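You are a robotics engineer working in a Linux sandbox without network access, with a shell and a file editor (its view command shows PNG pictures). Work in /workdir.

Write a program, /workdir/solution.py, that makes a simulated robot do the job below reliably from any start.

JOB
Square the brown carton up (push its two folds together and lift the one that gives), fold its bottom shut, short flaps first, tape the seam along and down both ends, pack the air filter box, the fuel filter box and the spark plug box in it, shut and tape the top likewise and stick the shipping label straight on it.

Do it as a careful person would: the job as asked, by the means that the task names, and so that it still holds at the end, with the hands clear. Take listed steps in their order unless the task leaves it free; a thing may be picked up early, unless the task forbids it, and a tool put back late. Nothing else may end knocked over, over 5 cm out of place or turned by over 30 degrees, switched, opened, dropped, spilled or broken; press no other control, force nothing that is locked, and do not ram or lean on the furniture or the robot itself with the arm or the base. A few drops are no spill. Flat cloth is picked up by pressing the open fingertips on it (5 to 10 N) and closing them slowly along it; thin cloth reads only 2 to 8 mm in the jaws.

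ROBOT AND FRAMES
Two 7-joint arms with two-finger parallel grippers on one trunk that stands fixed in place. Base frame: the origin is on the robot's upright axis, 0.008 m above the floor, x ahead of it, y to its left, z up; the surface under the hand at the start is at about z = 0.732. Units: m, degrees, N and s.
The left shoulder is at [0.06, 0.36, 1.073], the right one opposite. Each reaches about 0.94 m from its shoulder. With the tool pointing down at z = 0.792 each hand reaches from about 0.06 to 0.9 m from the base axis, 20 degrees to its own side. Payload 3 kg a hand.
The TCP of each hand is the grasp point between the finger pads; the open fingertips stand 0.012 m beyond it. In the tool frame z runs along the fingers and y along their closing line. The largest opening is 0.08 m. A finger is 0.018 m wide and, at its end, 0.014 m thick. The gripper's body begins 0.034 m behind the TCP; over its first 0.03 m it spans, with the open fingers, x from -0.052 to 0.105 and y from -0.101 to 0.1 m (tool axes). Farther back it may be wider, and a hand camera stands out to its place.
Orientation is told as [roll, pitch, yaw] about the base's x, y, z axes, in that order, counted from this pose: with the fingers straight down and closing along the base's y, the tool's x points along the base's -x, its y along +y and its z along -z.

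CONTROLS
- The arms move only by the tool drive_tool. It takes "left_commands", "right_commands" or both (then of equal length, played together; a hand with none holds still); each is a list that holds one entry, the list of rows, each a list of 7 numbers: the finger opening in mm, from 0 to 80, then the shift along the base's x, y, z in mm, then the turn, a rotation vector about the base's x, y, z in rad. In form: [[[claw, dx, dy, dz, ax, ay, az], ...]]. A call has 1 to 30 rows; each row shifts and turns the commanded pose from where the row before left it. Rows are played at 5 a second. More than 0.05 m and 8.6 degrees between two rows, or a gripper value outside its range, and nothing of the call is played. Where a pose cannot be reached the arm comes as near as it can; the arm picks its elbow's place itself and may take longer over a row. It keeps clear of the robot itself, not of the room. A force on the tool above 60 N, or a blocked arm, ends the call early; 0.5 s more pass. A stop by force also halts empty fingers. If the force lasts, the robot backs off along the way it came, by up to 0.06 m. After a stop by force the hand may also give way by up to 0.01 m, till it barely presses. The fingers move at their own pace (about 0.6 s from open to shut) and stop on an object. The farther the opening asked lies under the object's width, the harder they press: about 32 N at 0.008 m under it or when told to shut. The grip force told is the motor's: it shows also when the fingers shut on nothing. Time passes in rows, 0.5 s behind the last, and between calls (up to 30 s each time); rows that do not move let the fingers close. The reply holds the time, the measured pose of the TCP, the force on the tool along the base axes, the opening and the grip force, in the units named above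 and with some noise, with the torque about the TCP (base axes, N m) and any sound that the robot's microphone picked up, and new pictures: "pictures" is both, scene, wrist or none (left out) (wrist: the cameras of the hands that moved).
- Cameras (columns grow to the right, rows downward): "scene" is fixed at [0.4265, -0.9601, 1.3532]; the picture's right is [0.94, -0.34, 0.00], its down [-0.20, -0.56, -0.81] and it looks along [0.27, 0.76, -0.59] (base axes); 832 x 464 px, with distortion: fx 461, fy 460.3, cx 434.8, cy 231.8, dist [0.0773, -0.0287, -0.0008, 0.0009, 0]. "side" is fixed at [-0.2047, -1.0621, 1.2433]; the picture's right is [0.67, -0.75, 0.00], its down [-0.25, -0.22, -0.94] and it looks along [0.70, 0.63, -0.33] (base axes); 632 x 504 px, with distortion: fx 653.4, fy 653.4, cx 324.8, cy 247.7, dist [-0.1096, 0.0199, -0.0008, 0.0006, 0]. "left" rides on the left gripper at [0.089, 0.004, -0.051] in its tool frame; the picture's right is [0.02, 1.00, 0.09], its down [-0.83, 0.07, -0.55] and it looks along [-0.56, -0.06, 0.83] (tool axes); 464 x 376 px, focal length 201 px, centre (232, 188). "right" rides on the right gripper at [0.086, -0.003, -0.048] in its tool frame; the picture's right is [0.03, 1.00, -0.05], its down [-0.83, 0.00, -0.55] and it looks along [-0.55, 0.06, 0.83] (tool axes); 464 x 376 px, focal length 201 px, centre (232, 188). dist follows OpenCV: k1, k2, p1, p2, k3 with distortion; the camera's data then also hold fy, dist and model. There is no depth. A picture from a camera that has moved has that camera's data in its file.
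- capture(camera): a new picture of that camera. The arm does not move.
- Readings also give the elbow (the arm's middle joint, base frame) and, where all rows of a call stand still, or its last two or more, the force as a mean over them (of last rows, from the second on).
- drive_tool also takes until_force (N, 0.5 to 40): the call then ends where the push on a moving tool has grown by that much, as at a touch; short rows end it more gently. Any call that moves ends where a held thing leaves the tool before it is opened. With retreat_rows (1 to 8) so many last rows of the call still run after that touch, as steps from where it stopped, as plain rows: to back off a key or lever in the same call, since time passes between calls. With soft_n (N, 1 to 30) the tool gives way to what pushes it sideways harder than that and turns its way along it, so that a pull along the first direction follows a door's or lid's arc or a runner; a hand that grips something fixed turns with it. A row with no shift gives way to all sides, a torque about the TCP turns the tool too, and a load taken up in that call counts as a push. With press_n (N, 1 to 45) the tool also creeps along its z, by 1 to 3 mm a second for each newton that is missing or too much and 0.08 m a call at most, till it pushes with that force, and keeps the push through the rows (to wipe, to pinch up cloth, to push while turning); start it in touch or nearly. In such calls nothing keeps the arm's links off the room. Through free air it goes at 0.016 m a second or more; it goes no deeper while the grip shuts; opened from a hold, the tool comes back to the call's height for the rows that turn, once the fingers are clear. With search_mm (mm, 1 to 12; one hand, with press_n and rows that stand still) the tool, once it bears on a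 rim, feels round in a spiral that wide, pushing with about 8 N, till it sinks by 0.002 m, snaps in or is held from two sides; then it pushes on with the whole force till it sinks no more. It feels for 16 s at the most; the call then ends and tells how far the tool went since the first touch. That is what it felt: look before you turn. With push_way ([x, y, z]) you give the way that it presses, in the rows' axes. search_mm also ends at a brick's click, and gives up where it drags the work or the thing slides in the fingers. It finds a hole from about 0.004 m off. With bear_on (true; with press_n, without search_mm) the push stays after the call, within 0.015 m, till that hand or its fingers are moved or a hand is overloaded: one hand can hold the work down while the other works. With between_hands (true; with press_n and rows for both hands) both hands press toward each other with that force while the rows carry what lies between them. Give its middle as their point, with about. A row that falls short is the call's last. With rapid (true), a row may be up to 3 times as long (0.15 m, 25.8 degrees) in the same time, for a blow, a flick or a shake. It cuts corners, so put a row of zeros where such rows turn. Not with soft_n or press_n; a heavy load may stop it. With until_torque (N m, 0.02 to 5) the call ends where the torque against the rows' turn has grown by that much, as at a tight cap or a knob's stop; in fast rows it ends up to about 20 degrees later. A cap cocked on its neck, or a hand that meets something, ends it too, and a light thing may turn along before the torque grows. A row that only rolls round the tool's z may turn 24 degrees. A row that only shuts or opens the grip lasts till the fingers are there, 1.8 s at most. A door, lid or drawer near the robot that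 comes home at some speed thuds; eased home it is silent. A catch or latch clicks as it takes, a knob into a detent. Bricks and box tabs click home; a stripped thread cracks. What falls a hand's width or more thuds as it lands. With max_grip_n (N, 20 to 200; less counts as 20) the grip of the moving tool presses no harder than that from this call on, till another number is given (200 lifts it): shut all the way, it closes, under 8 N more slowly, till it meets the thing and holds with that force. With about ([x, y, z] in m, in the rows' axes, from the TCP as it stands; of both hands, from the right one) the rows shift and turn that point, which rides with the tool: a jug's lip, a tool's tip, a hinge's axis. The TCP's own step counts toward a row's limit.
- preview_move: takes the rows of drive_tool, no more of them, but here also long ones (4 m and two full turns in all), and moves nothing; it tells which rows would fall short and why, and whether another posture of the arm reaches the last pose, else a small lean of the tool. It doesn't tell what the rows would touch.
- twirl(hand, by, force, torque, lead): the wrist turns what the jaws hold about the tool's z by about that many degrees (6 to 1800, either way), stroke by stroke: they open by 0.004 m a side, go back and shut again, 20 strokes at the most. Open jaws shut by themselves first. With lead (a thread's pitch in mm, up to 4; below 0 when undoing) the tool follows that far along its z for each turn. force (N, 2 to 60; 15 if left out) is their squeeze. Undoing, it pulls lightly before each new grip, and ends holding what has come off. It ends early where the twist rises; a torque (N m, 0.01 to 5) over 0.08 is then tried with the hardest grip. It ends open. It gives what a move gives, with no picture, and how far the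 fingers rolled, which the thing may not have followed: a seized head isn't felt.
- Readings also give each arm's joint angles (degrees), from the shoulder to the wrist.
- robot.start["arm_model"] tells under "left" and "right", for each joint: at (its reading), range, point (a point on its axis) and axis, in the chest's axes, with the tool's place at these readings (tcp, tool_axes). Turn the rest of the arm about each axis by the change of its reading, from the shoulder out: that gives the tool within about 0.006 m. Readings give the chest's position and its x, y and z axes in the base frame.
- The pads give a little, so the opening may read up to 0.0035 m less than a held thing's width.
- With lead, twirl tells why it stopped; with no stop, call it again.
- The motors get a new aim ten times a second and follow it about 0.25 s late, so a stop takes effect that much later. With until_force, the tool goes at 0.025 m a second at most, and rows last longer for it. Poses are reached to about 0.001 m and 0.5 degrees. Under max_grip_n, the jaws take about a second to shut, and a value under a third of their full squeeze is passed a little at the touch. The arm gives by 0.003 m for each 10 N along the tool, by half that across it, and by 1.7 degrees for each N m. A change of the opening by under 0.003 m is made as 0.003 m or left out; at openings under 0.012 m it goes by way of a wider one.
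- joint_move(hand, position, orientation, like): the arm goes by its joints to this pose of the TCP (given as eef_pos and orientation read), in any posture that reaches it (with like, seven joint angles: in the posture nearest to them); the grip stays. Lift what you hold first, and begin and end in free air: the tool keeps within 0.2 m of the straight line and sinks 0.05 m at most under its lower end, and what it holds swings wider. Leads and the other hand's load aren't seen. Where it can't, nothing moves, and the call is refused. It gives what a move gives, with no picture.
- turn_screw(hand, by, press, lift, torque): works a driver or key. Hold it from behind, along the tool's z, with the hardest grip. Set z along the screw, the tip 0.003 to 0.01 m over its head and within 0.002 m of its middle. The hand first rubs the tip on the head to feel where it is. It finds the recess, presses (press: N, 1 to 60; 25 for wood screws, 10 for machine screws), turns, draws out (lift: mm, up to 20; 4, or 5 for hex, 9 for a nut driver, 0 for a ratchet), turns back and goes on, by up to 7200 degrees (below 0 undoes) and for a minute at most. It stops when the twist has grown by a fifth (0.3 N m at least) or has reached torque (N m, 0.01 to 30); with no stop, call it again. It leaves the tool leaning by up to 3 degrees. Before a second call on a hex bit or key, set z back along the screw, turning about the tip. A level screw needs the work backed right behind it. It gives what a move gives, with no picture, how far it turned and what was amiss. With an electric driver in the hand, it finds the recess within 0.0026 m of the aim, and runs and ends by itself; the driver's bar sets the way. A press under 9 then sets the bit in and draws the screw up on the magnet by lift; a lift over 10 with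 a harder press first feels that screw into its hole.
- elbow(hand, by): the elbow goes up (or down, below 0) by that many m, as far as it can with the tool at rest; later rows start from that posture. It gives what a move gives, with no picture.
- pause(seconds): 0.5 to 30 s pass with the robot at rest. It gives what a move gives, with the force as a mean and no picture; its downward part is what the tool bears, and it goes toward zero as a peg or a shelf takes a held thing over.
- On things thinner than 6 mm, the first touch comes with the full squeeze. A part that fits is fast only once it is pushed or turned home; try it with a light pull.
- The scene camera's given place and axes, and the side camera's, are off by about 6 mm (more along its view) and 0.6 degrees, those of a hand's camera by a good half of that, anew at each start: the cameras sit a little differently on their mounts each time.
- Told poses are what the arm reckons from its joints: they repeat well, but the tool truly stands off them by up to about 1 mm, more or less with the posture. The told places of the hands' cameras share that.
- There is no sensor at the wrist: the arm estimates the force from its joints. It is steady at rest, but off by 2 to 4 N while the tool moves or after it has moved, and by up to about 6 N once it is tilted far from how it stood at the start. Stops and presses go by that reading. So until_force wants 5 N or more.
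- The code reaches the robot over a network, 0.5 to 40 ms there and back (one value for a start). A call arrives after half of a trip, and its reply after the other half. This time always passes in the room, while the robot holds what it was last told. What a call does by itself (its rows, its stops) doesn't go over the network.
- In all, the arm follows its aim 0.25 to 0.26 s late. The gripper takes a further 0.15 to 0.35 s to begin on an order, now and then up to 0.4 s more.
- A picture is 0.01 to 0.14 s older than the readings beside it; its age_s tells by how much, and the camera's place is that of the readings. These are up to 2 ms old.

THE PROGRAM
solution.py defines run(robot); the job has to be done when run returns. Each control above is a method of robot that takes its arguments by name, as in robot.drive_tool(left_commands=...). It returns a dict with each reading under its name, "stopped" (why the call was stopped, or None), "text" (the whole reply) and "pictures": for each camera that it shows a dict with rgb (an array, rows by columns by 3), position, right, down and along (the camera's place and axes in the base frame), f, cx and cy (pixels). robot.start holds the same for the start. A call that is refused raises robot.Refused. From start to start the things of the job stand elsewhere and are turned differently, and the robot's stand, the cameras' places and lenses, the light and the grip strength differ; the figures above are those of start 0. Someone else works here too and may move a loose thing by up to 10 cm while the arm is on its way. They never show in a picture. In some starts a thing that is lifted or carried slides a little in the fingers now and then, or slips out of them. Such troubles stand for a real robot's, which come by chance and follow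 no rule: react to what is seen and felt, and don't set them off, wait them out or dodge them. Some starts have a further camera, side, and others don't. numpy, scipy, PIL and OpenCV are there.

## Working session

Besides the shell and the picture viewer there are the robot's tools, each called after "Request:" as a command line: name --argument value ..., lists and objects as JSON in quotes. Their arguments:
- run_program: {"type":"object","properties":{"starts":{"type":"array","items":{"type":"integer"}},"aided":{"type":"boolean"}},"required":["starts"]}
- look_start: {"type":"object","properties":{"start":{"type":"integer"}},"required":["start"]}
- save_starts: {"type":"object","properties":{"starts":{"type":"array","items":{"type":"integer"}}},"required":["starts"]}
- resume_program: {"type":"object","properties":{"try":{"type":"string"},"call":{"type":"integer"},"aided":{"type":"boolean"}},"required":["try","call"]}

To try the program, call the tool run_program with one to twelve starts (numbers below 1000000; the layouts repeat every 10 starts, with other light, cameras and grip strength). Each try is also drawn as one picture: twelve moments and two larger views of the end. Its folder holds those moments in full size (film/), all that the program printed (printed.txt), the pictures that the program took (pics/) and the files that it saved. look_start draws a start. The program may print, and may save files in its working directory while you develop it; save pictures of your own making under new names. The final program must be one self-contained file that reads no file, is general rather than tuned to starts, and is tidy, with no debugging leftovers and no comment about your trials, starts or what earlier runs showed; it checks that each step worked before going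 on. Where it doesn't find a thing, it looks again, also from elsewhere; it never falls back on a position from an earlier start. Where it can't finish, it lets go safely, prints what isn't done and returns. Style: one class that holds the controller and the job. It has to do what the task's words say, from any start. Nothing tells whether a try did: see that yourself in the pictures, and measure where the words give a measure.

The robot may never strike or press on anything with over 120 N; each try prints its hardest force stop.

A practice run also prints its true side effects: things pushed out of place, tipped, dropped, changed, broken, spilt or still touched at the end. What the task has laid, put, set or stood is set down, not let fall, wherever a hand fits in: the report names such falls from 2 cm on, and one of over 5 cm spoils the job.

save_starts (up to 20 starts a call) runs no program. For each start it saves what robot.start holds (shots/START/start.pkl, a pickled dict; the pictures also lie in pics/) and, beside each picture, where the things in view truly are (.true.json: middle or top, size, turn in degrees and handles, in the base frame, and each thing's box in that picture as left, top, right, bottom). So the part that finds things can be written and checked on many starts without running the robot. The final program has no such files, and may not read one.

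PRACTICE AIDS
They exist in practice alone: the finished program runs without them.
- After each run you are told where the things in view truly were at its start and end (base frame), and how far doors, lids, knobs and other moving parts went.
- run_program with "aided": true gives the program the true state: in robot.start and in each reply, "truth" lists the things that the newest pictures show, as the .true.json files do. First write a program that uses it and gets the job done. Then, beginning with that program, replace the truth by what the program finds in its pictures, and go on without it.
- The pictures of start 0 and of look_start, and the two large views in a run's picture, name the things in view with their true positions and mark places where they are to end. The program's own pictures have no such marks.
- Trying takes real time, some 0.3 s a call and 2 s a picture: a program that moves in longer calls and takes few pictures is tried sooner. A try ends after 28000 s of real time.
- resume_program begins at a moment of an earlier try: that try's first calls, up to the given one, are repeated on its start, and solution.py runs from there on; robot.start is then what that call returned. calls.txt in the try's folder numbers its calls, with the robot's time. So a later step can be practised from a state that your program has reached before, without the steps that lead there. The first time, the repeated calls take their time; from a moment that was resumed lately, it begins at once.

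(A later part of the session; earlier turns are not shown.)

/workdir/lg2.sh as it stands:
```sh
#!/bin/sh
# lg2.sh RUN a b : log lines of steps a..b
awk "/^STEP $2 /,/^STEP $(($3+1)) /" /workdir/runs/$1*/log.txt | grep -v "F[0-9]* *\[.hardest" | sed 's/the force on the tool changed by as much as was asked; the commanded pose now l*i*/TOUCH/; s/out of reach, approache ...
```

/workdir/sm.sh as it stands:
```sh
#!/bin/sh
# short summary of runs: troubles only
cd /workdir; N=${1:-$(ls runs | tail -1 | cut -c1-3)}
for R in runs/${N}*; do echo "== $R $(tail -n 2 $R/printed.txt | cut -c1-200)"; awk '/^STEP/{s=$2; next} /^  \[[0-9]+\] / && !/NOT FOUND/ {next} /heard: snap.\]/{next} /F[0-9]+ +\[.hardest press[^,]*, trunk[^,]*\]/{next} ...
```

Request:
run_program --starts '[107,109,101,102,105,106]' --aided true

```text
start 107: the program ran to its end; ended at 1971 s after 1084 calls; force stops 0; side effects: none; picture: runs/111_start107/film.png
truly, at the start (base frame, m): brown carton middle [0.726, -0.034, 0.739], turned -82.0 degrees; air filter box middle [0.591, 0.195, 0.759], turned 64.0 degrees; brown carton inside top [0.682, -0.04, 0.816], turned -82.0 degrees; fuel filter box middle [0.64, 0.332, 0.759], turned 108.0 degrees; spark plug box middle [0.894, 0.14, 0.752], turned 132.0 degrees; shipping label middle [0.85, 0.282, 0.812], turned -80.0 degrees; brown carton back bottom flap middle [0.659, -0.195, 0.748], turned to 0.0 degrees (shut 90.0, open 0.0); brown carton front bottom flap middle [0.638, -0.047, 0.739], turned to 0.0 degrees (shut 90.0, open 0.0); brown carton right bottom flap middle [0.668, -0.229, 0.742], turned to -0.0 degrees (shut 90.0, open 0.0); brown carton back wall middle [0.747, -0.182, 0.748], turned to 178.0 degrees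 (shut 90.0, open 0.0); brown carton left bottom flap middle [0.637, -0.011, 0.746], turned to 0.0 degrees (shut 90.0, open 0.0); brown carton right wall middle [0.752, -0.217, 0.742], turned to 2.0 degrees (shut 90.0, open 0.0); brown carton left wall middle [0.721, 0.001, 0.746], turned to 2.0 degrees (shut 90.0, open 0.0); brown carton back top flap middle [0.835, -0.17, 0.748], turned to 0.0 degrees (shut 90.0, open 0.0); brown carton right top flap middle [0.836, -0.205, 0.742], turned to -0.0 degrees (shut 90.0, open 0.0); brown carton front top flap middle [0.814, -0.021, 0.739], turned to 0.0 degrees (shut 90.0, open 0.0)
truly, at the end (base frame, m): brown carton middle [0.646, -0.086, 0.79], turned 169.0 degrees; air filter box middle [0.662, -0.011, 0.764], turned 79.0 degrees; brown carton inside top [0.661, -0.011, 0.745], turned 169.0 degrees; fuel filter box middle [0.663, -0.01, 0.807], turned -101.0 degrees; spark plug box middle [0.612, -0.001, 0.759], turned 76.0 degrees; shipping label middle [0.85, 0.282, 0.812], turned -80.0 degrees; red tape gun middle [0.853, -0.493, 0.766], turned -69.0 degrees; brown carton front top flap middle [0.652, -0.056, 0.863], turned to 53.3 degrees (shut 90.0, open 0.0); brown carton left top flap middle [0.73, -0.026, 0.835], turned to 92.0 degrees (shut 90.0, open 0.0); brown carton left wall middle [0.768, -0.032, 0.79], turned to 87.7 degrees (shut 90.0, open 0.0)
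truly, parts that move: brown carton back bottom flap turns from 90 (shut) to 0 (open) degrees: 0 at the start, -86.9 to 90.4 on the way, 90 at the end; brown carton front bottom flap turns from 90 (shut) to 0 (open) degrees: 0 at the start, -87.3 to 90.4 on the way, 90 at the end; brown carton right bottom flap turns from 90 (shut) to 0 (open) degrees: -0 at the start, -0 to 151.6 on the way, 89.7 at the end; brown carton back wall turns from 90 (shut) to 0 (open) degrees: 178 at the start, 45 to 178 on the way, 92.3 at the end; brown carton left bottom flap turns from 90 (shut) to 0 (open) degrees: 0 at the start, 0 to 148.8 on the way, 89.7 at the end; brown carton right wall turns from 90 (shut) to 0 (open) degrees: 2 at the start, 2 to 135 on the way, 87.7 at the end; brown carton left wall turns from 90 (shut) to 0 (open) degrees: 2 at the start, 2 to 135 on the way, 87.7 at the end; brown carton back top flap turns from 90 (shut) to 0 (open) degrees: 0 at the start, -87.1 to 90.3 on the way, 53.3 at the end

start 109: the program ran to its end; ended at 1603 s after 803 calls; force stops 0; side effects: none; picture: runs/111_start109/film.png
truly, at the start (base frame, m): brown carton middle [0.72, -0.077, 0.74], turned -84.0 degrees; air filter box middle [0.787, 0.089, 0.76], turned 13.0 degrees; brown carton inside top [0.676, -0.082, 0.817], turned -84.0 degrees; fuel filter box middle [0.902, 0.119, 0.76], turned -57.0 degrees; spark plug box middle [0.595, 0.175, 0.753], turned 97.0 degrees; shipping label middle [0.841, 0.24, 0.813], turned -88.0 degrees; brown carton back bottom flap middle [0.647, -0.235, 0.749], turned to 0.0 degrees (shut 90.0, open 0.0); brown carton right bottom flap middle [0.655, -0.27, 0.743], turned to -0.0 degrees (shut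 90.0, open 0.0); brown carton front bottom flap middle [0.632, -0.086, 0.74], turned to 0.0 degrees (shut 90.0, open 0.0); brown carton left bottom flap middle [0.632, -0.051, 0.746], turned to 0.0 degrees (shut 90.0, open 0.0); brown carton back wall middle [0.736, -0.226, 0.749], turned to 178.0 degrees (shut 90.0, open 0.0); brown carton right wall middle [0.739, -0.261, 0.743], turned to 2.0 degrees (shut 90.0, open 0.0); label feeder middle [0.867, 0.241, 0.776], turned -88.0 degrees; brown carton left wall middle [0.717, -0.042, 0.746], turned to 2.0 degrees (shut 90.0, open 0.0); brown carton back top flap middle [0.824, -0.217, 0.749], turned to 0.0 degrees (shut 90.0, open 0.0); brown carton right top flap middle [0.824, -0.252, 0.743], turned to -0.0 degrees (shut 90.0, open 0.0)
truly, at the end (base frame, m): brown carton middle [0.651, -0.162, 0.791], turned 172.0 degrees; air filter box middle [0.668, -0.089, 0.765], turned -99.0 degrees; brown carton inside top [0.662, -0.086, 0.746], turned 172.0 degrees; fuel filter box middle [0.669, -0.087, 0.808], turned -98.0 degrees; spark plug box middle [0.611, -0.082, 0.76], turned -99.0 degrees; shipping label middle [0.662, -0.064, 0.843], turned -98.0 degrees; brown carton front top flap middle [0.656, -0.125, 0.841], turned to 90.4 degrees (shut 90.0, open 0.0); brown carton right top flap middle [0.588, -0.075, 0.836], turned to 92.3 degrees (shut 90.0, open 0.0); brown carton right wall middle [0.55, -0.07, 0.791], turned to 89.3 degrees (shut 90.0, open 0.0)
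truly, parts that move: brown carton back bottom flap turns from 90 (shut) to 0 (open) degrees: 0 at the start, -87.6 to 90.4 on the way, 90 at the end; brown carton right bottom flap turns from 90 (shut) to 0 (open) degrees: -0 at the start, -0 to 150.6 on the way, 89.7 at the end; brown carton front bottom flap turns from 90 (shut) to 0 (open) degrees: 0 at the start, -88 to 90.5 on the way, 90 at the end; brown carton left bottom flap turns from 90 (shut) to 0 (open) degrees: 0 at the start, 0 to 152 on the way, 89.7 at the end; brown carton back wall turns from 90 (shut) to 0 (open) degrees: 178 at the start, 45 to 178 on the way, 90.7 at the end; brown carton right wall turns from 90 (shut) to 0 (open) degrees: 2 at the start, 2 to 135 on the way, 89.3 at the end; brown carton left wall turns from 90 (shut) to 0 (open) degrees: 2 at the start, 2 to 135 on the way, 89.3 at the end; brown carton back top flap turns from 90 (shut) to 0 (open) degrees: 0 at the start, -87 to 90.5 on the way, 90.4 at the end

start 101: the program ran to its end; ended at 1376 s after 629 calls; force stops 0; side effects: none; picture: runs/111_start101/film.png
truly, at the start (base frame, m): brown carton middle [0.755, -0.373, 0.745], turned -107.0 degrees; air filter box middle [0.618, -0.2, 0.762], turned 130.0 degrees; brown carton inside top [0.712, -0.359, 0.822], turned -107.0 degrees; fuel filter box middle [0.798, -0.079, 0.762], turned -23.0 degrees; spark plug box middle [0.736, -0.163, 0.757], turned -96.0 degrees; shipping label middle [0.918, -0.122, 0.819], turned -97.0 degrees; brown carton back bottom flap middle [0.626, -0.489, 0.754], turned to 0.0 degrees (shut 90.0, open 0.0); brown carton front bottom flap middle [0.67, -0.346, 0.745], turned to 0.0 degrees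 (shut 90.0, open 0.0); brown carton left bottom flap middle [0.684, -0.314, 0.752], turned to 0.0 degrees (shut 90.0, open 0.0); brown carton right bottom flap middle [0.619, -0.524, 0.748], turned to -0.0 degrees (shut 90.0, open 0.0); brown carton back wall middle [0.71, -0.516, 0.754], turned to 178.0 degrees (shut 90.0, open 0.0); label feeder middle [0.944, -0.126, 0.781], turned -97.0 degrees; brown carton left wall middle [0.766, -0.339, 0.752], turned to 2.0 degrees (shut 90.0, open 0.0)
truly, at the end (base frame, m): brown carton middle [0.671, -0.014, 0.796], turned 172.0 degrees; air filter box middle [0.688, 0.061, 0.766], turned 83.0 degrees; brown carton inside top [0.682, 0.062, 0.751], turned 172.0 degrees; fuel filter box middle [0.69, 0.059, 0.803], turned 82.0 degrees; spark plug box middle [0.63, 0.07, 0.764], turned -99.0 degrees; shipping label middle [0.682, 0.088, 0.848], turned -98.0 degrees; brown carton right top flap middle [0.608, 0.073, 0.842], turned to 91.7 degrees (shut 90.0, open 0.0); brown carton right wall middle [0.57, 0.078, 0.796], turned to 89.2 degrees (shut 90.0, open 0.0); brown carton back top flap middle [0.685, 0.101, 0.846], turned to 90.4 degrees (shut 90.0, open 0.0); brown carton back wall middle [0.691, 0.139, 0.796], turned to 90.8 degrees (shut 90.0, open 0.0)
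truly, parts that move: brown carton back bottom flap turns from 90 (shut) to 0 (open) degrees: 0 at the start, -87.3 to 90.5 on the way, 90 at the end; brown carton front bottom flap turns from 90 (shut) to 0 (open) degrees: 0 at the start, -88.5 to 90.5 on the way, 90 at the end; brown carton left bottom flap turns from 90 (shut) to 0 (open) degrees: 0 at the start, 0 to 150.4 on the way, 89.7 at the end; brown carton right bottom flap turns from 90 (shut) to 0 (open) degrees: -0 at the start, -0 to 153.1 on the way, 89.7 at the end; brown carton back wall turns from 90 (shut) to 0 (open) degrees: 178 at the start, 45.2 to 178 on the way, 90.8 at the end; brown carton left wall turns from 90 (shut) to 0 (open) degrees: 2 at the start, 2 to 134.8 on the way, 89.2 at the end; brown carton right wall turns from 90 (shut) to 0 (open) degrees: 2 at the start, 2 to 134.8 on the way, 89.2 at the end; brown carton back top flap turns from 90 (shut) to 0 (open) degrees: 0 at the start, -87.2 to 90.4 on the way, 90.4 at the end

start 102: the program ran to its end; ended at 1279 s after 569 calls; force stops 0; side effects: none; picture: runs/111_start102/film.png
truly, at the start (base frame, m): brown carton middle [0.738, -0.039, 0.744], turned -107.0 degrees; air filter box middle [0.62, 0.221, 0.761], turned 145.0 degrees; brown carton inside top [0.695, -0.026, 0.821], turned -107.0 degrees; fuel filter box middle [0.765, 0.164, 0.761], turned 137.0 degrees; spark plug box middle [0.752, 0.316, 0.756], turned 100.0 degrees; shipping label middle [0.933, 0.18, 0.817], turned -78.0 degrees; brown carton back bottom flap middle [0.609, -0.156, 0.753], turned to 0.0 degrees (shut 90.0, open 0.0); brown carton right bottom flap middle [0.603, -0.191, 0.747], turned to -0.0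 degrees (shut 90.0, open 0.0); brown carton back wall middle [0.694, -0.182, 0.753], turned to 178.0 degrees (shut 90.0, open 0.0); brown carton right wall middle [0.684, -0.216, 0.747], turned to 2.0 degrees (shut 90.0, open 0.0); brown carton front bottom flap middle [0.653, -0.013, 0.744], turned to 0.0 degrees (shut 90.0, open 0.0); brown carton back top flap middle [0.779, -0.208, 0.753], turned to 0.0 degrees (shut 90.0, open 0.0); brown carton right top flap middle [0.765, -0.24, 0.747], turned to -0.0 degrees (shut 90.0, open 0.0); brown carton left bottom flap middle [0.667, 0.02, 0.751], turned to 0.0 degrees (shut 90.0, open 0.0); brown carton left wall middle [0.748, -0.005, 0.751], turned to 2.0 degrees (shut 90.0, open 0.0); brown carton front top flap middle [0.823, -0.064, 0.744], turned to 0.0 degrees (shut 90.0, open 0.0)
truly, at the end (base frame, m): brown carton middle [0.666, -0.109, 0.795], turned 164.0 degrees; air filter box middle [0.691, -0.039, 0.765], turned 74.0 degrees; brown carton inside top [0.688, -0.036, 0.75], turned 164.0 degrees; fuel filter box middle [0.692, -0.036, 0.803], turned 74.0 degrees; spark plug box middle [0.634, -0.02, 0.763], turned 73.0 degrees; shipping label middle [0.694, -0.013, 0.847], turned -106.0 degrees
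truly, parts that move: brown carton back bottom flap turns from 90 (shut) to 0 (open) degrees: 0 at the start, -86.6 to 90.4 on the way, 90 at the end; brown carton right bottom flap turns from 90 (shut) to 0 (open) degrees: -0 at the start, -0 to 150.2 on the way, 89.7 at the end; brown carton back wall turns from 90 (shut) to 0 (open) degrees: 178 at the start, 45.1 to 178 on the way, 91.9 at the end; brown carton right wall turns from 90 (shut) to 0 (open) degrees: 2 at the start, 2 to 134.9 on the way, 88.1 at the end; brown carton front bottom flap turns from 90 (shut) to 0 (open) degrees: 0 at the start, -87.8 to 90.4 on the way, 90 at the end; brown carton back top flap turns from 90 (shut) to 0 (open) degrees: 0 at the start, -86.6 to 90.4 on the way, 90.4 at the end; brown carton right top flap turns from 90 (shut) to 0 (open) degrees: -0 at the start, -0 to 152 on the way, 92.3 at the end; brown carton left bottom flap turns from 90 (shut) to 0 (open) degrees: 0 at the start, 0 to 151 on the way, 89.7 at the end

start 105: the program ran to its end; ended at 1330 s after 602 calls; force stops 0; side effects: none; picture: runs/111_start105/film.png
truly, at the start (base frame, m): brown carton middle [0.7, -0.16, 0.742], turned -59.0 degrees; air filter box middle [0.595, 0.088, 0.761], turned 113.0 degrees; brown carton inside top [0.662, -0.183, 0.818], turned -59.0 degrees; fuel filter box middle [0.834, 0.032, 0.761], turned 166.0 degrees; spark plug box middle [0.685, 0.201, 0.755], turned -113.0 degrees; shipping label middle [0.905, 0.225, 0.815], turned -95.0 degrees; brown carton front bottom flap middle [0.624, -0.206, 0.742], turned to 0.0 degrees (shut 90.0, open 0.0); brown carton left bottom flap middle [0.609, -0.174, 0.748], turned to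 0.0 degrees (shut 90.0, open 0.0); brown carton back bottom flap middle [0.701, -0.335, 0.751], turned to 0.0 degrees (shut 90.0, open 0.0); brown carton left wall middle [0.682, -0.13, 0.748], turned to 2.0 degrees (shut 90.0, open 0.0); brown carton back wall middle [0.777, -0.289, 0.751], turned to 178.0 degrees (shut 90.0, open 0.0); brown carton right bottom flap middle [0.723, -0.363, 0.744], turned to -0.0 degrees (shut 90.0, open 0.0); brown carton right wall middle [0.796, -0.319, 0.744], turned to 2.0 degrees (shut 90.0, open 0.0); brown carton left top flap middle [0.755, -0.087, 0.748], turned to 0.0 degrees (shut 90.0, open 0.0); brown carton front top flap middle [0.776, -0.115, 0.742], turned to 0.0 degrees (shut 90.0, open 0.0); brown carton back top flap middle [0.854, -0.243, 0.751], turned to 0.0 degrees (shut 90.0, open 0.0)
truly, at the end (base frame, m): brown carton middle [0.661, -0.085, 0.792], turned 162.0 degrees; air filter box middle [0.686, -0.012, 0.766], turned -108.0 degrees; brown carton inside top [0.685, -0.012, 0.748], turned 162.0 degrees; fuel filter box middle [0.686, -0.012, 0.809], turned 72.0 degrees; spark plug box middle [0.626, 0.01, 0.762], turned 68.0 degrees; shipping label middle [0.687, 0.013, 0.845], turned -108.0 degrees
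truly, parts that move: brown carton front bottom flap turns from 90 (shut) to 0 (open) degrees: 0 at the start, -88 to 90.3 on the way, 90 at the end; brown carton left bottom flap turns from 90 (shut) to 0 (open) degrees: 0 at the start, 0 to 149.8 on the way, 89.7 at the end; brown carton back bottom flap turns from 90 (shut) to 0 (open) degrees: 0 at the start, -87.7 to 90.4 on the way, 90 at the end; brown carton left wall turns from 90 (shut) to 0 (open) degrees: 2 at the start, 2 to 135 on the way, 87.5 at the end; brown carton back wall turns from 90 (shut) to 0 (open) degrees: 178 at the start, 45 to 178 on the way, 92.5 at the end; brown carton right bottom flap turns from 90 (shut) to 0 (open) degrees: -0 at the start, -0 to 152.2 on the way, 89.7 at the end; brown carton right wall turns from 90 (shut) to 0 (open) degrees: 2 at the start, 2 to 135 on the way, 87.5 at the end; brown carton left top flap turns from 90 (shut) to 0 (open) degrees: 0 at the start, -1.5 to 152.3 on the way, 92.5 at the end

start 106: the program ran to its end; ended at 1227 s after 544 calls; force stops 0; side effects: none; picture: runs/111_start106/film.png
truly, at the start (base frame, m): brown carton middle [0.703, -0.138, 0.747], turned -86.0 degrees; air filter box middle [0.68, 0.252, 0.765], turned 167.0 degrees; brown carton inside top [0.658, -0.141, 0.824], turned -86.0 degrees; fuel filter box middle [0.796, 0.106, 0.765], turned 158.0 degrees; spark plug box middle [0.667, 0.14, 0.759], turned 64.0 degrees; shipping label middle [0.857, 0.215, 0.821], turned -112.0 degrees; brown carton back bottom flap middle [0.625, -0.294, 0.756], turned to 0.0 degrees (shut 90.0, open 0.0); brown carton right bottom flap middle [0.632, -0.328, 0.75], turned to -0.0 degrees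 (shut 90.0, open 0.0); brown carton back wall middle [0.714, -0.287, 0.756], turned to 178.0 degrees (shut 90.0, open 0.0); brown carton front bottom flap middle [0.614, -0.144, 0.747], turned to 0.0 degrees (shut 90.0, open 0.0); brown carton right wall middle [0.716, -0.322, 0.75], turned to 2.0 degrees (shut 90.0, open 0.0); brown carton left bottom flap middle [0.616, -0.109, 0.754], turned to 0.0 degrees (shut 90.0, open 0.0); brown carton left wall middle [0.7, -0.103, 0.754], turned to 2.0 degrees (shut 90.0, open 0.0); brown carton back top flap middle [0.802, -0.281, 0.756], turned to 0.0 degrees (shut 90.0, open 0.0); brown carton right top flap middle [0.801, -0.316, 0.75], turned to -0.0 degrees (shut 90.0, open 0.0); brown carton front top flap middle [0.791, -0.131, 0.747], turned to 0.0 degrees (shut 90.0, open 0.0)
truly, at the end (base frame, m): brown carton middle [0.639, -0.176, 0.798], turned 169.0 degrees; air filter box middle [0.658, -0.1, 0.769], turned 79.0 degrees; brown carton inside top [0.654, -0.101, 0.753], turned 169.0 degrees; fuel filter box middle [0.659, -0.101, 0.808], turned 79.0 degrees; spark plug box middle [0.598, -0.089, 0.766], turned 76.0 degrees; shipping label middle [0.655, -0.078, 0.85], turned -101.0 degrees; brown carton front top flap middle [0.646, -0.138, 0.848], turned to 90.3 degrees (shut 90.0, open 0.0); brown carton right top flap middle [0.579, -0.085, 0.842], turned to 94.7 degrees (shut 90.0, open 0.0); brown carton right wall middle [0.542, -0.078, 0.798], turned to 88.2 degrees (shut 90.0, open 0.0)
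truly, parts that move: brown carton back bottom flap turns from 90 (shut) to 0 (open) degrees: 0 at the start, -86.7 to 90.4 on the way, 90 at the end; brown carton right bottom flap turns from 90 (shut) to 0 (open) degrees: -0 at the start, -0 to 147.7 on the way, 89.7 at the end; brown carton back wall turns from 90 (shut) to 0 (open) degrees: 178 at the start, 45 to 178 on the way, 91.8 at the end; brown carton front bottom flap turns from 90 (shut) to 0 (open) degrees: 0 at the start, -88.1 to 90.5 on the way, 90 at the end; brown carton right wall turns from 90 (shut) to 0 (open) degrees: 2 at the start, 2 to 135 on the way, 88.2 at the end; brown carton left bottom flap turns from 90 (shut) to 0 (open) degrees: 0 at the start, 0 to 154.7 on the way, 91.1 at the end; brown carton left wall turns from 90 (shut) to 0 (open) degrees: 2 at the start, 2 to 135 on the way, 88.2 at the end; brown carton back top flap turns from 90 (shut) to 0 (open) degrees: 0 at the start, -87.1 to 90.4 on the way, 90.4 at the end
```

```bash
cd /workdir; ./sm.sh 111 24
```

```text
== runs/111_start101 
9: [309] drive_tool F4 stopped in row 24 (right hand): the held thing left the tool; the commanded pose is now the measured one ['heard: thud']
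9:lay_gun_down: it slipped out of the fingers
22:END (call 629, t 1376, cpu 40)
== runs/111_start102 
9: [286] drive_tool F4 ['right hand OOR: row 30 (row 30: the arm is stretched; short by 0.021 m and 4.0 degrees)']
9: [287] drive_tool F6 ['right hand OOR: row 1 (row 1: the arm is stretched; short by 0.012 m and 2.0 degrees)']
9:lay_gun_down: the right hand fell short of its aim
9: [289] drive_tool F5 ['right hand OOR: row 1 (row 1: the arm is stretched; short by 0.008 m and 0.0 degrees)']
22:END (call 569, t 1279, cpu 32)
== runs/111_start105 
22:END (call 602, t 1330, cpu 31)
== runs/111_start106 
22:END (call 544, t 1227, cpu 35)
== runs/111_start107 
1: [123] spark v[123] [0.0, 0.0, 0.0] NOT FOUND
9:fetch_gun: the gun has slid in the fingers
17:fetch_gun: the gun has slid in the fingers
17:fetch_gun: the gun has slid in the fingers
17:fetch_gun: the gun has slid in the fingers
17: [654] drive_tool F1 stopped in row 24 (right hand): the held thing left the tool; the commanded pose is now the measured one []
17:fetch_gun: the gun has slid in the fingers
17:tape_seam: the gun has slid in the fingers
17:fetch_gun: the gun has slid in the fingers
17:fetch_gun: the gun has slid in the fingers
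17:fetch_gun: the gun has slid in the fingers
17:fetch_gun: the gun has slid in the fingers
17:tape_seam: the gun has slid in the fingers
17:fetch_gun: the gun has slid in the fingers
17:fetch_gun: the gun has slid in the fingers
17:fetch_gun: the gun has slid in the fingers
17:fetch_gun: the gun has slid in the fingers
17:tape_seam: the gun has slid in the fingers
17:fetch_gun: the gun has slid in the fingers
17: [1012] drive_tool F2 stopped in row 8 (right hand): the held thing left the tool; the commanded pose is now the measured one []
17:fetch_gun: it slipped out of the fingers
17:fetch_gun: it slipped out of the fingers
17: [1079] drive_tool F2 stopped in row 4 (right hand): the held thing left the tool; the commanded pose is now the measured one []
17:fetch_gun: it slipped out of the fingers
== runs/111_start109 
0: [8] spark v[2, 4, 6, 8] [0.0, 0.0] NOT FOUND
17:fetch_gun: the gun has slid in the fingers
17:fetch_gun: the gun has slid in the fingers
17:fetch_gun: the gun has slid in the fingers
17:fetch_gun: the gun has slid in the fingers
17:tape_seam: the gun has slid in the fingers
17:fetch_gun: the gun has slid in the fingers
17: [669] drive_tool F2 stopped in row 3 (right hand): the held thing left the tool; the commanded pose is now the measured one []
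17:fetch_gun: it slipped out of the fingers
22:END (call 803, t 1602, cpu 43)
```

```bash
cd /workdir && W=150 ./lg2.sh 111_start107 9 9 | head -24; W=150 ./lg2.sh 111_start107 17 17 | grep -v "carton v" | head -40; echo; W=150 ./lg2.sh 111_start109 17 17 | grep -v "carton v" | head -40; cat rp.py
```

```text
STEP 9 taping the bottom (call 296, t 640, cpu 28)
 [301] gun v[299, 301] [0.95] [ 0.804 -0.529 46.589] [] true at [-0.3 -0.3 27.9] yaw 0.4
 [303] gun v[303] [0.91] [ 0.803 -0.529 46.393] [] true at [ 0.4 -1.1 27.9] yaw 0.6
 [311] gun v[311] [0.95] [ 0.805 -0.527 46.934] [] true at [-1.8 -0.5 27.9] yaw 0.1
 [321] carton v[319, 321] [0.86] [ 0.657 -0.014 -5.361] [87.9 54.2 90.1 53.9 90. ] true th 87.7 at [ 0.2 0.6 125.7] yaw -0.0 tilt 0.0 flaps [53, 92, 5
 [323] grip v[323] [0.85, 0.87, 0.5] [1.1 0. 0.1] -10.6
fetch_gun: the gun has slid in the fingers
 [330] gun v[330] [0.95] [ 0.805 -0.527 47.014] [] true at [-1.5 -0.5 27.9] yaw -0.0
 [334] gun v[332, 334] [0.95] [ 0.804 -0.528 46.959] [] true at [-0.4 0. 27.9] yaw 0.0
 [336] gun v[336] [0.97] [ 0.804 -0.527 46.951] [] true at [-0.9 -0.5 27.9] yaw 0.0
 [344] gun v[344] [0.96] [ 0.805 -0.527 47.103] [] true at [-1.3 -0.2 27.9] yaw -0.1
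 [354] carton v[352, 354] [0.87] [ 0.657 -0.014 -5.418] [88. 54. 90.6 53.7 90. ] true th 87.7 at [ 0.2 0.5 125.7] yaw 0.0 tilt 0.0 flaps [53, 92, 53, 
 [356] grip v[356] [0.78, 0.78, 0.4] [1.1 0. 0.1] -3.4
 [361] confirm 0.83 2
 [389] gun v[389] [0.97] [ 0.809 -0.524 46.835] [] true at [ 0. -0.6 27.9] yaw 0.2
 [394] carton v[391, 394] [0.92] [ 0.658 -0.013 -5.231] [87.6 87.9 90. 89.2 90. ] true th 87.6 at [ 0.2 0.9 125.7] yaw -0.2 tilt 0.0 flaps [90, 92, 90
STEP 10 turning the carton over (call 394, t 807, cpu 31)
STEP 17 taping the top (call 558, t 1185, cpu 36)
 [563] gun v[561, 563] [0.95] [ 0.809 -0.524 46.902] [] true at [ 0.2 -0.2 27.9] yaw 0.1
 [565] gun v[565] [1.0] [ 0.809 -0.523 46.995] [] true at [-1. -0.6 27.9] yaw 0.0
 [573] gun v[573] [0.97] [ 0.809 -0.523 46.748] [] true at [-0.3 -0.8 27.9] yaw 0.3
 [585] grip v[585] [0.83, 0.84, 0.11] [0.4 0. 0.1] -11.0
fetch_gun: the gun has slid in the fingers
 [592] gun v[592] [0.99] [ 0.81 -0.522 46.857] [] true at [-2. -0.5 27.9] yaw 0.1
 [596] gun v[594, 596] [0.95] [ 0.809 -0.523 46.671] [] true at [-0.9 -0.5 27.9] yaw 0.3
 [598] gun v[598] [0.97] [ 0.809 -0.523 46.669] [] true at [-0.8 -1. 27.9] yaw 0.3
 [606] gun v[606] [0.99] [ 0.809 -0.523 46.675] [] true at [-0.9 -0.8 27.9] yaw 0.3
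 [618] grip v[618] [0.83, 0.82, 0.16] [-0.3 0. 0.2] -10.6
fetch_gun: the gun has slid in the fingers
 [625] gun v[625] [0.97] [ 0.808 -0.522 46.664] [] true at [-1.1 -0.1 27.9] yaw 0.3
 [629] gun v[627, 629] [0.95] [ 0.807 -0.523 46.577] [] true at [-0.6 -0.1 27.9] yaw 0.4
 [631] gun v[631] [0.99] [ 0.807 -0.523 46.536] [] true at [-0.6 -0.2 27.9] yaw 0.5
 [639] gun v[639] [1.0] [ 0.808 -0.522 46.67 ] [] true at [-1.4 -0.5 27.9] yaw 0.3
 [651] grip v[651] [0.85, 0.84, 0.14] [0.4 0. 0.4] -10.4
fetch_gun: the gun has slid in the fingers
 [654] drive_tool F1 stopped in row 24 (right hand): the held thing left the tool; the commanded pose is now the measured one []
 [660] gun v[656, 660] [0.94] [ 0.809 -0.509 50.558] [] true at [ 0.6 -0.1 27.9] yaw 0.4
 [662] gun v[662] [0.97] [ 0.809 -0.508 50.859] [] true at [-0.9 -0.6 27.9] yaw 0.1
 [670] gun v[670] [0.97] [ 0.809 -0.508 50.724] [] true at [-0.6 -0.8 27.9] yaw 0.3
 [682] grip v[682] [0.89, 0.89, 0.12] [0.4 0. 0.4] -10.7
fetch_gun: the gun has slid in the fingers
 [689] gun v[689] [0.97] [ 0.809 -0.507 50.624] [] true at [-1.1 -0.3 27.9] yaw 0.4
tape_seam: the gun has slid in the fingers
 [695] gun v[693, 695] [0.94] [ 0.81 -0.508 50.572] [] true at [-0.3 0.5 27.9] yaw 0.4
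 [697] gun v[697] [1.0] [ 0.809 -0.507 50.494] [] true at [-0.9 -0.6 27.9] yaw 0.5
 [705] gun v[705] [0.96] [ 0.809 -0.507 50.5 ] [] true at [-0.8 -0.4 27.9] yaw 0.5
 [717] grip v[717] [0.83, 0.83, 0.11] [-0. 0. 0.2] -10.9
fetch_gun: the gun has slid in the fingers
 [724] gun v[724] [0.99] [ 0.81 -0.505 50.021] [] true at [-1.5 -0.7 27.9] yaw -0.0
 [728] gun v[726, 728] [0.94] [ 0.81 -0.507 49.932] [] true at [-0.5 -0.2 27.9] yaw 0.1
 [730] gun v[730] [0.97] [ 0.81 -0.506 49.858] [] true at [-0.6 -0.7 27.9] yaw 0.1
 [738] gun v[738] [0.99] [ 0.81 -0.506 49.974] [] true at [-1.2 -0.9 27.9] yaw 0.0
 [750] grip v[750] [0.81, 0.82, 0.15] [1.7 0. 0.1] -10.9
fetch_gun: the gun has slid in the fingers
 [757] gun v[757] [0.96] [ 0.811 -0.504 49.961] [] true at [-1.3 -1.2 27.9] yaw 0.0
 [761] gun v[759, 761] [0.94] [ 0.811 -0.505 49.807] [] true at [-0.4 -0.5 27.9] yaw 0.2
 [763] gun v[763] [0.99] [ 0.81 -0.505 49.769] [] true at [-0.4 -1.4 27.9] yaw 0.2

STEP 17 taping the top (call 475, t 1046, cpu 32)
 [480] gun v[478, 480] [0.98] [ 0.707 -0.517 21.27 ] [] true at [ 0.3 0.7 27.6] yaw 0.7
 [482] gun v[482] [1.0] [ 0.709 -0.516 21.582] [] true at [-1.7 0.4 27.6] yaw 0.4
 [490] gun v[490] [0.99] [ 0.709 -0.516 21.45 ] [] true at [-1.6 0.4 27.6] yaw 0.5
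 [502] grip v[502] [0.75, 0.75, 0.75] [20. 0. -0.2] 0.4
fetch_gun: the gun has slid in the fingers
 [509] gun v[509] [1.0] [ 0.728 -0.51 20.74 ] [] true at [-1.8 0.1 27.6] yaw 0.3
 [513] gun v[511, 513] [0.96] [ 0.727 -0.51 21.028] [] true at [-1.1 0.4 27.6] yaw -0.0
 [515] gun v[515] [1.0] [ 0.728 -0.509 20.898] [] true at [-2.3 0.2 27.6] yaw 0.1
 [523] gun v[523] [1.0] [ 0.728 -0.51 20.841] [] true at [-2.3 0.4 27.6] yaw 0.2
 [535] grip v[535] [0.71, 0.71, 0.71] [20. 0. -0.1] 0.4
fetch_gun: the gun has slid in the fingers
 [542] gun v[542] [1.0] [ 0.748 -0.503 20.69 ] [] true at [-2.5 0.4 27.6] yaw 0.3
 [546] gun v[544, 546] [0.97] [ 0.747 -0.504 20.74 ] [] true at [-0.8 0.8 27.6] yaw 0.3
 [548] gun v[548] [1.0] [ 0.749 -0.503 20.855] [] true at [-3.4 0.9 27.6] yaw 0.1
 [556] gun v[556] [1.0] [ 0.748 -0.502 20.665] [] true at [-2.2 0.2 27.6] yaw 0.3
 [569] grip v[569] [0.69, 0.69, 0.69] [20.3 0. -0.3] 0.7
fetch_gun: the gun has slid in the fingers
 [577] gun v[577] [1.0] [ 0.768 -0.495 20.198] [] true at [-1.7 0.6 27.6] yaw 0.8
 [581] gun v[579, 581] [0.97] [ 0.766 -0.496 20.176] [] true at [ 0. 0.5 27.6] yaw 0.8
 [583] gun v[583] [1.0] [ 0.767 -0.495 20.253] [] true at [-1.4 0.2 27.6] yaw 0.7
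 [591] gun v[591] [1.0] [ 0.768 -0.495 20.269] [] true at [-1.8 0.7 27.6] yaw 0.7
 [604] grip v[604] [0.62, 0.61, 0.62] [19.9 0. -0. ] 0.7
fetch_gun: the gun has slid in the fingers
 [612] gun v[612] [1.0] [ 0.785 -0.489 19.973] [] true at [-1.6 -0.2 27.6] yaw 0.0
tape_seam: the gun has slid in the fingers
 [618] gun v[616, 618] [0.94] [ 0.783 -0.491 19.827] [] true at [ 1.2 0.4 27.6] yaw 0.2
 [620] gun v[620] [1.0] [ 0.785 -0.489 19.97 ] [] true at [-1.4 -0.2 27.6] yaw 0.0
 [628] gun v[628] [1.0] [ 0.786 -0.489 19.97 ] [] true at [-1.8 -0.1 27.6] yaw 0.0
 [641] grip v[641] [0.67, 0.66, 0.67] [19.6 0. -0.3] 0.8
fetch_gun: the gun has slid in the fingers
 [649] gun v[649] [1.0] [ 0.803 -0.483 19.394] [] true at [-2.4 0.3 27.6] yaw 0.6
 [653] gun v[651, 653] [0.98] [ 0.802 -0.483 19.518] [] true at [-0.9 0.6 27.6] yaw 0.5
 [655] gun v[655] [1.0] [ 0.803 -0.483 19.425] [] true at [-2.1 0.3 27.6] yaw 0.6
 [663] gun v[663] [1.0] [ 0.804 -0.482 19.475] [] true at [-2.7 0.3 27.6] yaw 0.5
 [669] drive_tool F2 stopped in row 3 (right hand): the held thing left the tool; the commanded pose is now the measured one []
fetch_gun: it slipped out of the fingers
 [677] gun v[674, 677] [0.95] [ 0.787 -0.474 7.543] [] true at [-0.7 0.2 27.6] yaw 0.5
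 [679] gun v[679] [1.0] [ 0.788 -0.474 7.547] [] true at [-2.2 0.5 27.6] yaw 0.5
 [687] gun v[687] [1.0] [ 0.788 -0.474 7.406] [] true at [-1.9 0.1 27.6] yaw 0.6
#!/usr/bin/env python3
# rp.py RUN a b : replies of calls a..b
import sys,glob,pickle,numpy as np
np.set_printoptions(precision=3,suppress=True,linewidth=200)
f=open(glob.glob(f'/workdir/runs/{sys.argv[1]}*')[0]+'/replies.pkl','rb'); a,b=map(int,sys.argv[2:4]); last={}
while True:
    try: n,c,r=pickle.load(f)
    except EOFError: break
    if isinstance(r,str) or 'left_eef_pos' not in r: continue
    if a<=n<=b and c!='capture':
        print(n,c[:5],*[f"{h[0].upper()}{np.array(r[h+'_eef_pos'])}{np.round(r[h+'_orientation']).astype(int)} F{np.round(r[h+'_ft_force']).astype(int)} g{r[h+'_finger_gap']*1000:.1f}/{r[h+'_grasp_force']:.0f}"+(f" q{np.round(r[h+'_joint angles']).astype(int)}" if len(sys.argv)>4 else '') for h in('left','right') if n==a or np.abs(np.r_[r[h+'_eef_pos'],r[h+'_finger_gap']]-np.r_[last[h+'_eef_pos'],last[h+'_finger_gap']]).max()>0.0008],(r['stopped'] or '')[:50],*[l for l in r['text'].splitlines() if 'heard' in l])
    last=r
```

```bash
cd /workdir && grep -H " grip v" runs/109*/log.txt runs/111_start10[1256]/log.txt | cut -c6-120; W=150 ./lg2.sh 111_start107 1 2 | tail -22;  W=150 ./lg2.sh 111_start109 1 2 | tail -18
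```

```text
109_start100/log.txt:  [326] grip v[326] [0.89, 0.89, 0.89] [2.3 0.  0.4] -0.3
109_start100/log.txt:  [583] grip v[583] [0.92, 0.92, 0.92] [2.3 0.  0.4] -0.4
109_start101/log.txt:  [274] grip v[274] [0.95, 0.64, 0.65] [ 2.1  0.  -0.2] 0.2
109_start101/log.txt:  [515] grip v[515] [0.84, 0.86, 0.64] [ 0.6  0.  -0.2] 0.2
109_start103/log.txt:  [269] grip v[269] [0.89, 0.89, 0.91] [-0.1  0.   0.7] -0.2
109_start103/log.txt:  [491] grip v[491] [0.82, 0.82, 0.83] [-1.1  0.   0.9] -0.3
109_start104/log.txt:  [228] grip v[228] [0.86, 0.86, 0.86] [1.7 0.  0.7] -0.2
109_start104/log.txt:  [445] grip v[445] [0.83, 0.82, 0.85] [3. 0. 1.] -0.4
109_start104/log.txt:  [489] grip v[489] [0.83, 0.82, 0.81] [1.9 0.  0.1] -0.4
109_start106/log.txt:  [247] grip v[247] [0.74, 0.78, 0.74] [0.1 0.  0.2] 0.1
109_start106/log.txt:  [529] grip v[529] [0.81, 0.82, 0.64] [-1.1  0.   0.2] 0.0
109_start107/log.txt:  [332] grip v[332] [0.89, 0.86, 0.47] [1.2 0.  0.2] -3.5
109_start108/log.txt:  [277] grip v[277] [0.92, 0.94, 0.71] [ 3.   0.  -0.2] -0.6
109_start108/log.txt:  [498] grip v[498] [0.87, 0.87, 0.7] [ 4.5  0.  -0.4] -0.2
109_start109/log.txt:  [328] grip v[328] [0.93, 0.93, 0.94] [ 1.   0.  -0.3] 0.6
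111_start101/log.txt:  [285] grip v[285] [0.93, 0.93, 0.64] [ 1.8  0.  -0.3] 0.2
111_start101/log.txt:  [528] grip v[528] [0.87, 0.68, 0.63] [ 2.3  0.  -0.2] 0.2
111_start102/log.txt:  [262] grip v[262] [0.83, 0.81, 0.5] [1.4 0.  0.9] -0.0
111_start102/log.txt:  [475] grip v[475] [0.85, 0.85, 0.87] [1.3 0.  0.9] -0.1
111_start105/log.txt:  [277] grip v[277] [0.88, 0.88, 0.88] [-0.6  0.  -0.3] -7.2
111_start105/log.txt:  [506] grip v[506] [0.92, 0.92, 0.66] [ 0.5  0.  -0.7] 0.6
111_start106/log.txt:  [247] grip v[247] [0.77, 0.76, 0.78] [-0.8  0.   1.2] 0.0
111_start106/log.txt:  [461] grip v[461] [0.82, 0.84, 0.63] [-0.3  0.   0.4] -0.1
 [88] gun v[88] [1.0] [ 0.892 -0.531 77.346] [] true at [-1.7 -2.1 27.9] yaw -0.3
 [96] gun v[96] [1.0] [ 0.893 -0.531 77.392] [] true at [-1.5 -1.8 27.9] yaw 0.6
 [106] gun v[106] [0.97] [ 0.805 -0.527 46.557] [] true at [-1.9 -0.7 27.9] yaw 0.4
 [110] spark v[108, 110] [0.99] [ 0.894 0.14 -48.219] [1.06] true at [ 0.3 0.1 13.9] yaw 0.2 scale 1.071 tilt 0
 [110] drag spa to [ 0.694 0.151 -48.219]
 [113] spark v[113] [1.0] [ 0.894 0.141 -47.805] [1.08] true at [ 0.5 -0.6 13.9] yaw -0.2 scale 1.071 tilt 0
 [123] spark v[123] [0.0, 0.0, 0.0] NOT FOUND
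 [127] spark v[125, 127] [0.0, 1.0, 0.0] [ 0.89 0.133 -57.759] [1.07] true at [-0.1 -0.3 13.9] yaw -0.2 scale 1.071 tilt 0
 [127] drag spa to [ 0.856 0.112 -57.759]
 [129] spark v[129] [1.0] [ 0.89 0.134 -57.83 ] [1.08] true at [ 1. -0.2 13.9] yaw -0.2 scale 1.071 tilt 0
 [136] spark v[136] [1.0] [ 0.864 0.117 -58.597] [1.08] true at [ 1. -0.5 13.9] yaw 0.6 scale 1.071 tilt 90
 [136] drag spa to [ 0.885 0.083 -58.597]
 [138] spark v[138] [1.0] [ 0.864 0.117 -58.057] [1.07] true at [ 0.7 -0.5 13.9] yaw 0.1 scale 1.071 tilt 90
 [145] spark v[145] [1.0] [ 0.884 0.087 -58.102] [1.07] true at [ 0.4 -0.4 13.9] yaw 0.1 scale 1.071 tilt 90
 [147] spark v[147] [1.0] [ 0.884 0.086 -58.391] [1.08] true at [ 0.3 -0.2 13.9] yaw 0.4 scale 1.071 tilt 90
 [165] release spa 30.2 gap 29.7 F 3.6
 [168] spark v[168] [1.0] [ 0.779 0.409 -58.408] [1.08] true at [-0.4 -0.4 13.9] yaw 0.4 scale 1.071 tilt 90
STEP 2 drawing the carton near (call 168, t 304, cpu 24)
 [168] drag car to [ 0.687 -0.037 -83.5 ]
 [170] carton v[170] [0.86] [ 0.725 -0.035 -81.85 ] [3.1] true th 2.0 at [-0.7 0.8 2.4] yaw 0.0
 [178] carton v[178] [0.86] [ 0.686 -0.037 -83.542] [2.9] true th 2.0 at [0.2 1.1 2.4] yaw 0.0
STEP 3 checking the cameras (call 178, t 321, cpu 24)
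 [71] air fi v[71] [0.89] [ 0.789 0.09 -167.57 ] [1.07] true at [ 1.9 0.1 20.6] yaw 0.6 scale 1.073 tilt 0
 [85] release air 58.8 gap 58.7 F 3.9
 [88] air fi v[88] [0.93] [ 0.732 0.361 -168.132] [1.07] true at [ 2.4 0.4 20.6] yaw 0.1 scale 1.073 tilt 0
 [92] fuel f v[90, 92] [0.99] [ 0.902 0.119 -57.599] [1.06] true at [-0.3 -0.4 20.6] yaw 0.6 scale 1.071 tilt 0
 [92] drag fue to [ 0.87 0.057 -57.599]
 [94] fuel f v[94] [1.0] [ 0.903 0.119 -57.359] [1.07] true at [-0.5 -1.2 20.6] yaw 0.4 scale 1.071 tilt 0
 [104] fuel f v[104] [1.0] [ 0.87 0.056 -57.23 ] [1.06] true at [-0.7 -1.7 20.6] yaw 0.2 scale 1.071 tilt 0
 [106] fuel f v[106] [1.0] [ 0.87 0.056 -57.389] [1.07] true at [-0.8 -1.7 20.6] yaw 0.4 scale 1.071 tilt 0
 [120] release fue 45.1 gap 44.8 F 4.8
 [123] fuel f v[123] [1.0] [ 0.734 0.24 -27.267] [1.07] true at [-1.7 -1.4 20.6] yaw 0.3 scale 1.071 tilt 0
STEP 2 drawing the carton near (call 123, t 209, cpu 22)
 [123] drag car to [ 0.647 -0.05 -88.5 ]
 [125] carton v[125] [0.87] [ 0.721 -0.076 -84.272] [3.] true th 2.0 at [ 0.9 -0.9 1.4] yaw 0.1
 [133] carton v[133] [0.23, 0.84] [ 0.697 -0.069 -88.143] [2.6] true th 2.0 at [0.8 0.1 1.4] yaw 0.2
 [133] drag car to [ 0.648 -0.071 -88.5 ]
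 [135] carton v[135] [0.92] [ 0.696 -0.068 -87.403] [2.1] true th 2.0 at [1.9 1.2 1.4] yaw -0.6
 [140] carton v[140] [0.92] [ 0.658 -0.067 -90.76 ] [2.6] true th 2.0 at [1.9 1.3 1.4] yaw -0.5
STEP 3 checking the cameras (call 140, t 239, cpu 23)
```

```bash
cd /workdir && ./rp.py 111_start109 491 508 | cut -c1-230; echo; ./rp.py 111_start107 574 591 | cut -c1-200;  echo; ./rp.py 111_start107 345 356 | cut -c1-200; grep " grip v" runs/111_start109/log.txt | head -1;  grep " grip v" runs/111_start109/log.txt | tail -1
```

```text
491 drive L[ 0.663 -0.268  1.02 ][ 11 -29 -72] F[-1  0  2] g79.6/0 R[ 0.757 -0.497  0.798][ 0 -8 21] F[1 0 0] g59.9/0 
492 drive R[ 0.757 -0.496  0.769][ 0 -8 21] F[1 0 0] g59.9/0 
493 drive R[ 0.757 -0.496  0.769][ 0 -8 22] F[0 0 0] g22.0/57 
494 drive R[ 0.756 -0.497  0.793][ 0 -8 21] F[ 1  0 -4] g22.0/57 
495 joint L[0.449 0.42  1.04 ][0 0 0] F[1 1 1] g79.6/0 
496 drive L[0.45 0.42 1.04][0 0 0] F[2 0 0] g79.6/0 R[ 0.859 -0.116  1.096][ -36   80 -134] F[ 0 -4 -5] g22.0/57 
497 joint L[0.603 0.03  0.994][  2 -23 -74] F[ 0 -1  2] g79.6/0 
499 joint L[ 0.527 -0.063  0.989][  2 -26 -20] F[ 0 -1  2] g79.6/0 
501 joint L[ 0.661 -0.09   1.077][  6 -46 -19] F[ 1 -1  3] g79.6/0 
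503 drive L[ 0.632 -0.086  1.125][  6 -46 -19] F[ 1 -1  3] g79.6/0 
504 drive R[ 0.853 -0.155  1.121][ -37   80 -135] F[ 1 -4 -8] g22.0/57 
505 drive R[ 0.775 -0.49   0.798][ 0 -8 21] F[ 0  0 -4] g22.0/57 
506 drive R[ 0.776 -0.49   0.769][ 0 -8 21] F[2 0 0] g22.0/57 
507 drive R[ 0.776 -0.49   0.767][ 0 -8 21] F[ 2 -1  0] g60.0/0 
508 drive R[ 0.772 -0.491  0.857][ 0 -8 21] F[0 1 0] g80.0/0 

574 drive L[ 0.723 -0.216  1.022][ 14 -30 -66] F[0 0 1] g79.9/0 R[ 0.845 -0.485  0.797][ 0 -8 47] F[ 0 -1  0] g59.9/0 
575 drive R[ 0.844 -0.485  0.767][ 0 -8 47] F[0 0 0] g59.9/0 
576 drive R[ 0.844 -0.486  0.767][ 0 -8 47] F[1 0 0] g21.9/21 
577 drive R[ 0.844 -0.485  0.791][ 0 -8 47] F[ 0  0 -4] g21.9/22 
578 joint L[0.45 0.42 1.04][0 0 0] F[-1  0  0] g79.9/0 
579 drive R[ 0.856 -0.049  1.094][ -37   80 -137] F[ 0 -3 -4] g21.9/21 
580 joint L[0.621 0.115 0.992][  2 -22 -69] F[0 0 1] g79.9/0 
582 joint L[0.527 0.035 0.986][  2 -24 -15] F[0 1 1] g79.9/0 
584 joint L[0.659 0.003 1.073][  2 -45 -12] F[0 0 1] g79.9/0 
586 drive L[0.631 0.007 1.121][  2 -46 -12] F[1 1 1] g79.9/0 
587 drive R[ 0.848 -0.088  1.12 ][ -37   80 -137] F[ 0 -2 -3] g21.9/20 
588 drive R[ 0.845 -0.485  0.797][  0 -19  46] F[ 0  1 -5] g21.9/21 
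589 drive R[ 0.845 -0.485  0.767][  0 -19  47] F[0 0 0] g21.9/21 
590 drive R[ 0.845 -0.485  0.767][  0 -19  47] F[-1  0 -1] g59.9/0 
591 drive R[ 0.839 -0.491  0.853][  0 -19  47] F[-1  0 -1] g79.9/0 

345 drive L[ 0.719 -0.218  1.023][ 14 -30 -66] F[-1  0  0] g79.9/0 R[ 0.84  -0.489  0.798][ 0 -8 47] F[0 2 0] g59.9/0 
346 drive R[ 0.84  -0.489  0.767][ 0 -8 47] F[0 0 0] g59.9/0 
347 drive R[ 0.84  -0.489  0.767][ 0 -8 47] F[ 0  1 -1] g21.9/21 
348 drive R[ 0.84  -0.489  0.791][ 0 -8 47] F[ 0 -1 -6] g21.9/21 
349 joint L[0.45 0.42 1.04][0 0 0] F[0 0 0] g79.9/0 
350 drive R[ 0.858 -0.034  1.169][ -36   80 -130] F[ 0 -2 -3] g21.9/21 
351 joint L[0.608 0.107 1.065][  3 -22 -63] F[ 0  0 -1] g79.9/0 
353 joint L[0.521 0.017 1.059][  3 -24  -9] F[0 1 0] g79.9/0 
355 joint L[ 0.656 -0.001  1.147][  2 -45  -6] F[ 0 -1 -1] g79.9/0 
  [285] grip v[285] [0.85, 0.85, 0.85] [ 0.7  0.  -0. ] 0.0
  [700] grip v[700] [0.77, 0.88, 0.77] [ 5.2  0.  -0.9] 0.3
```

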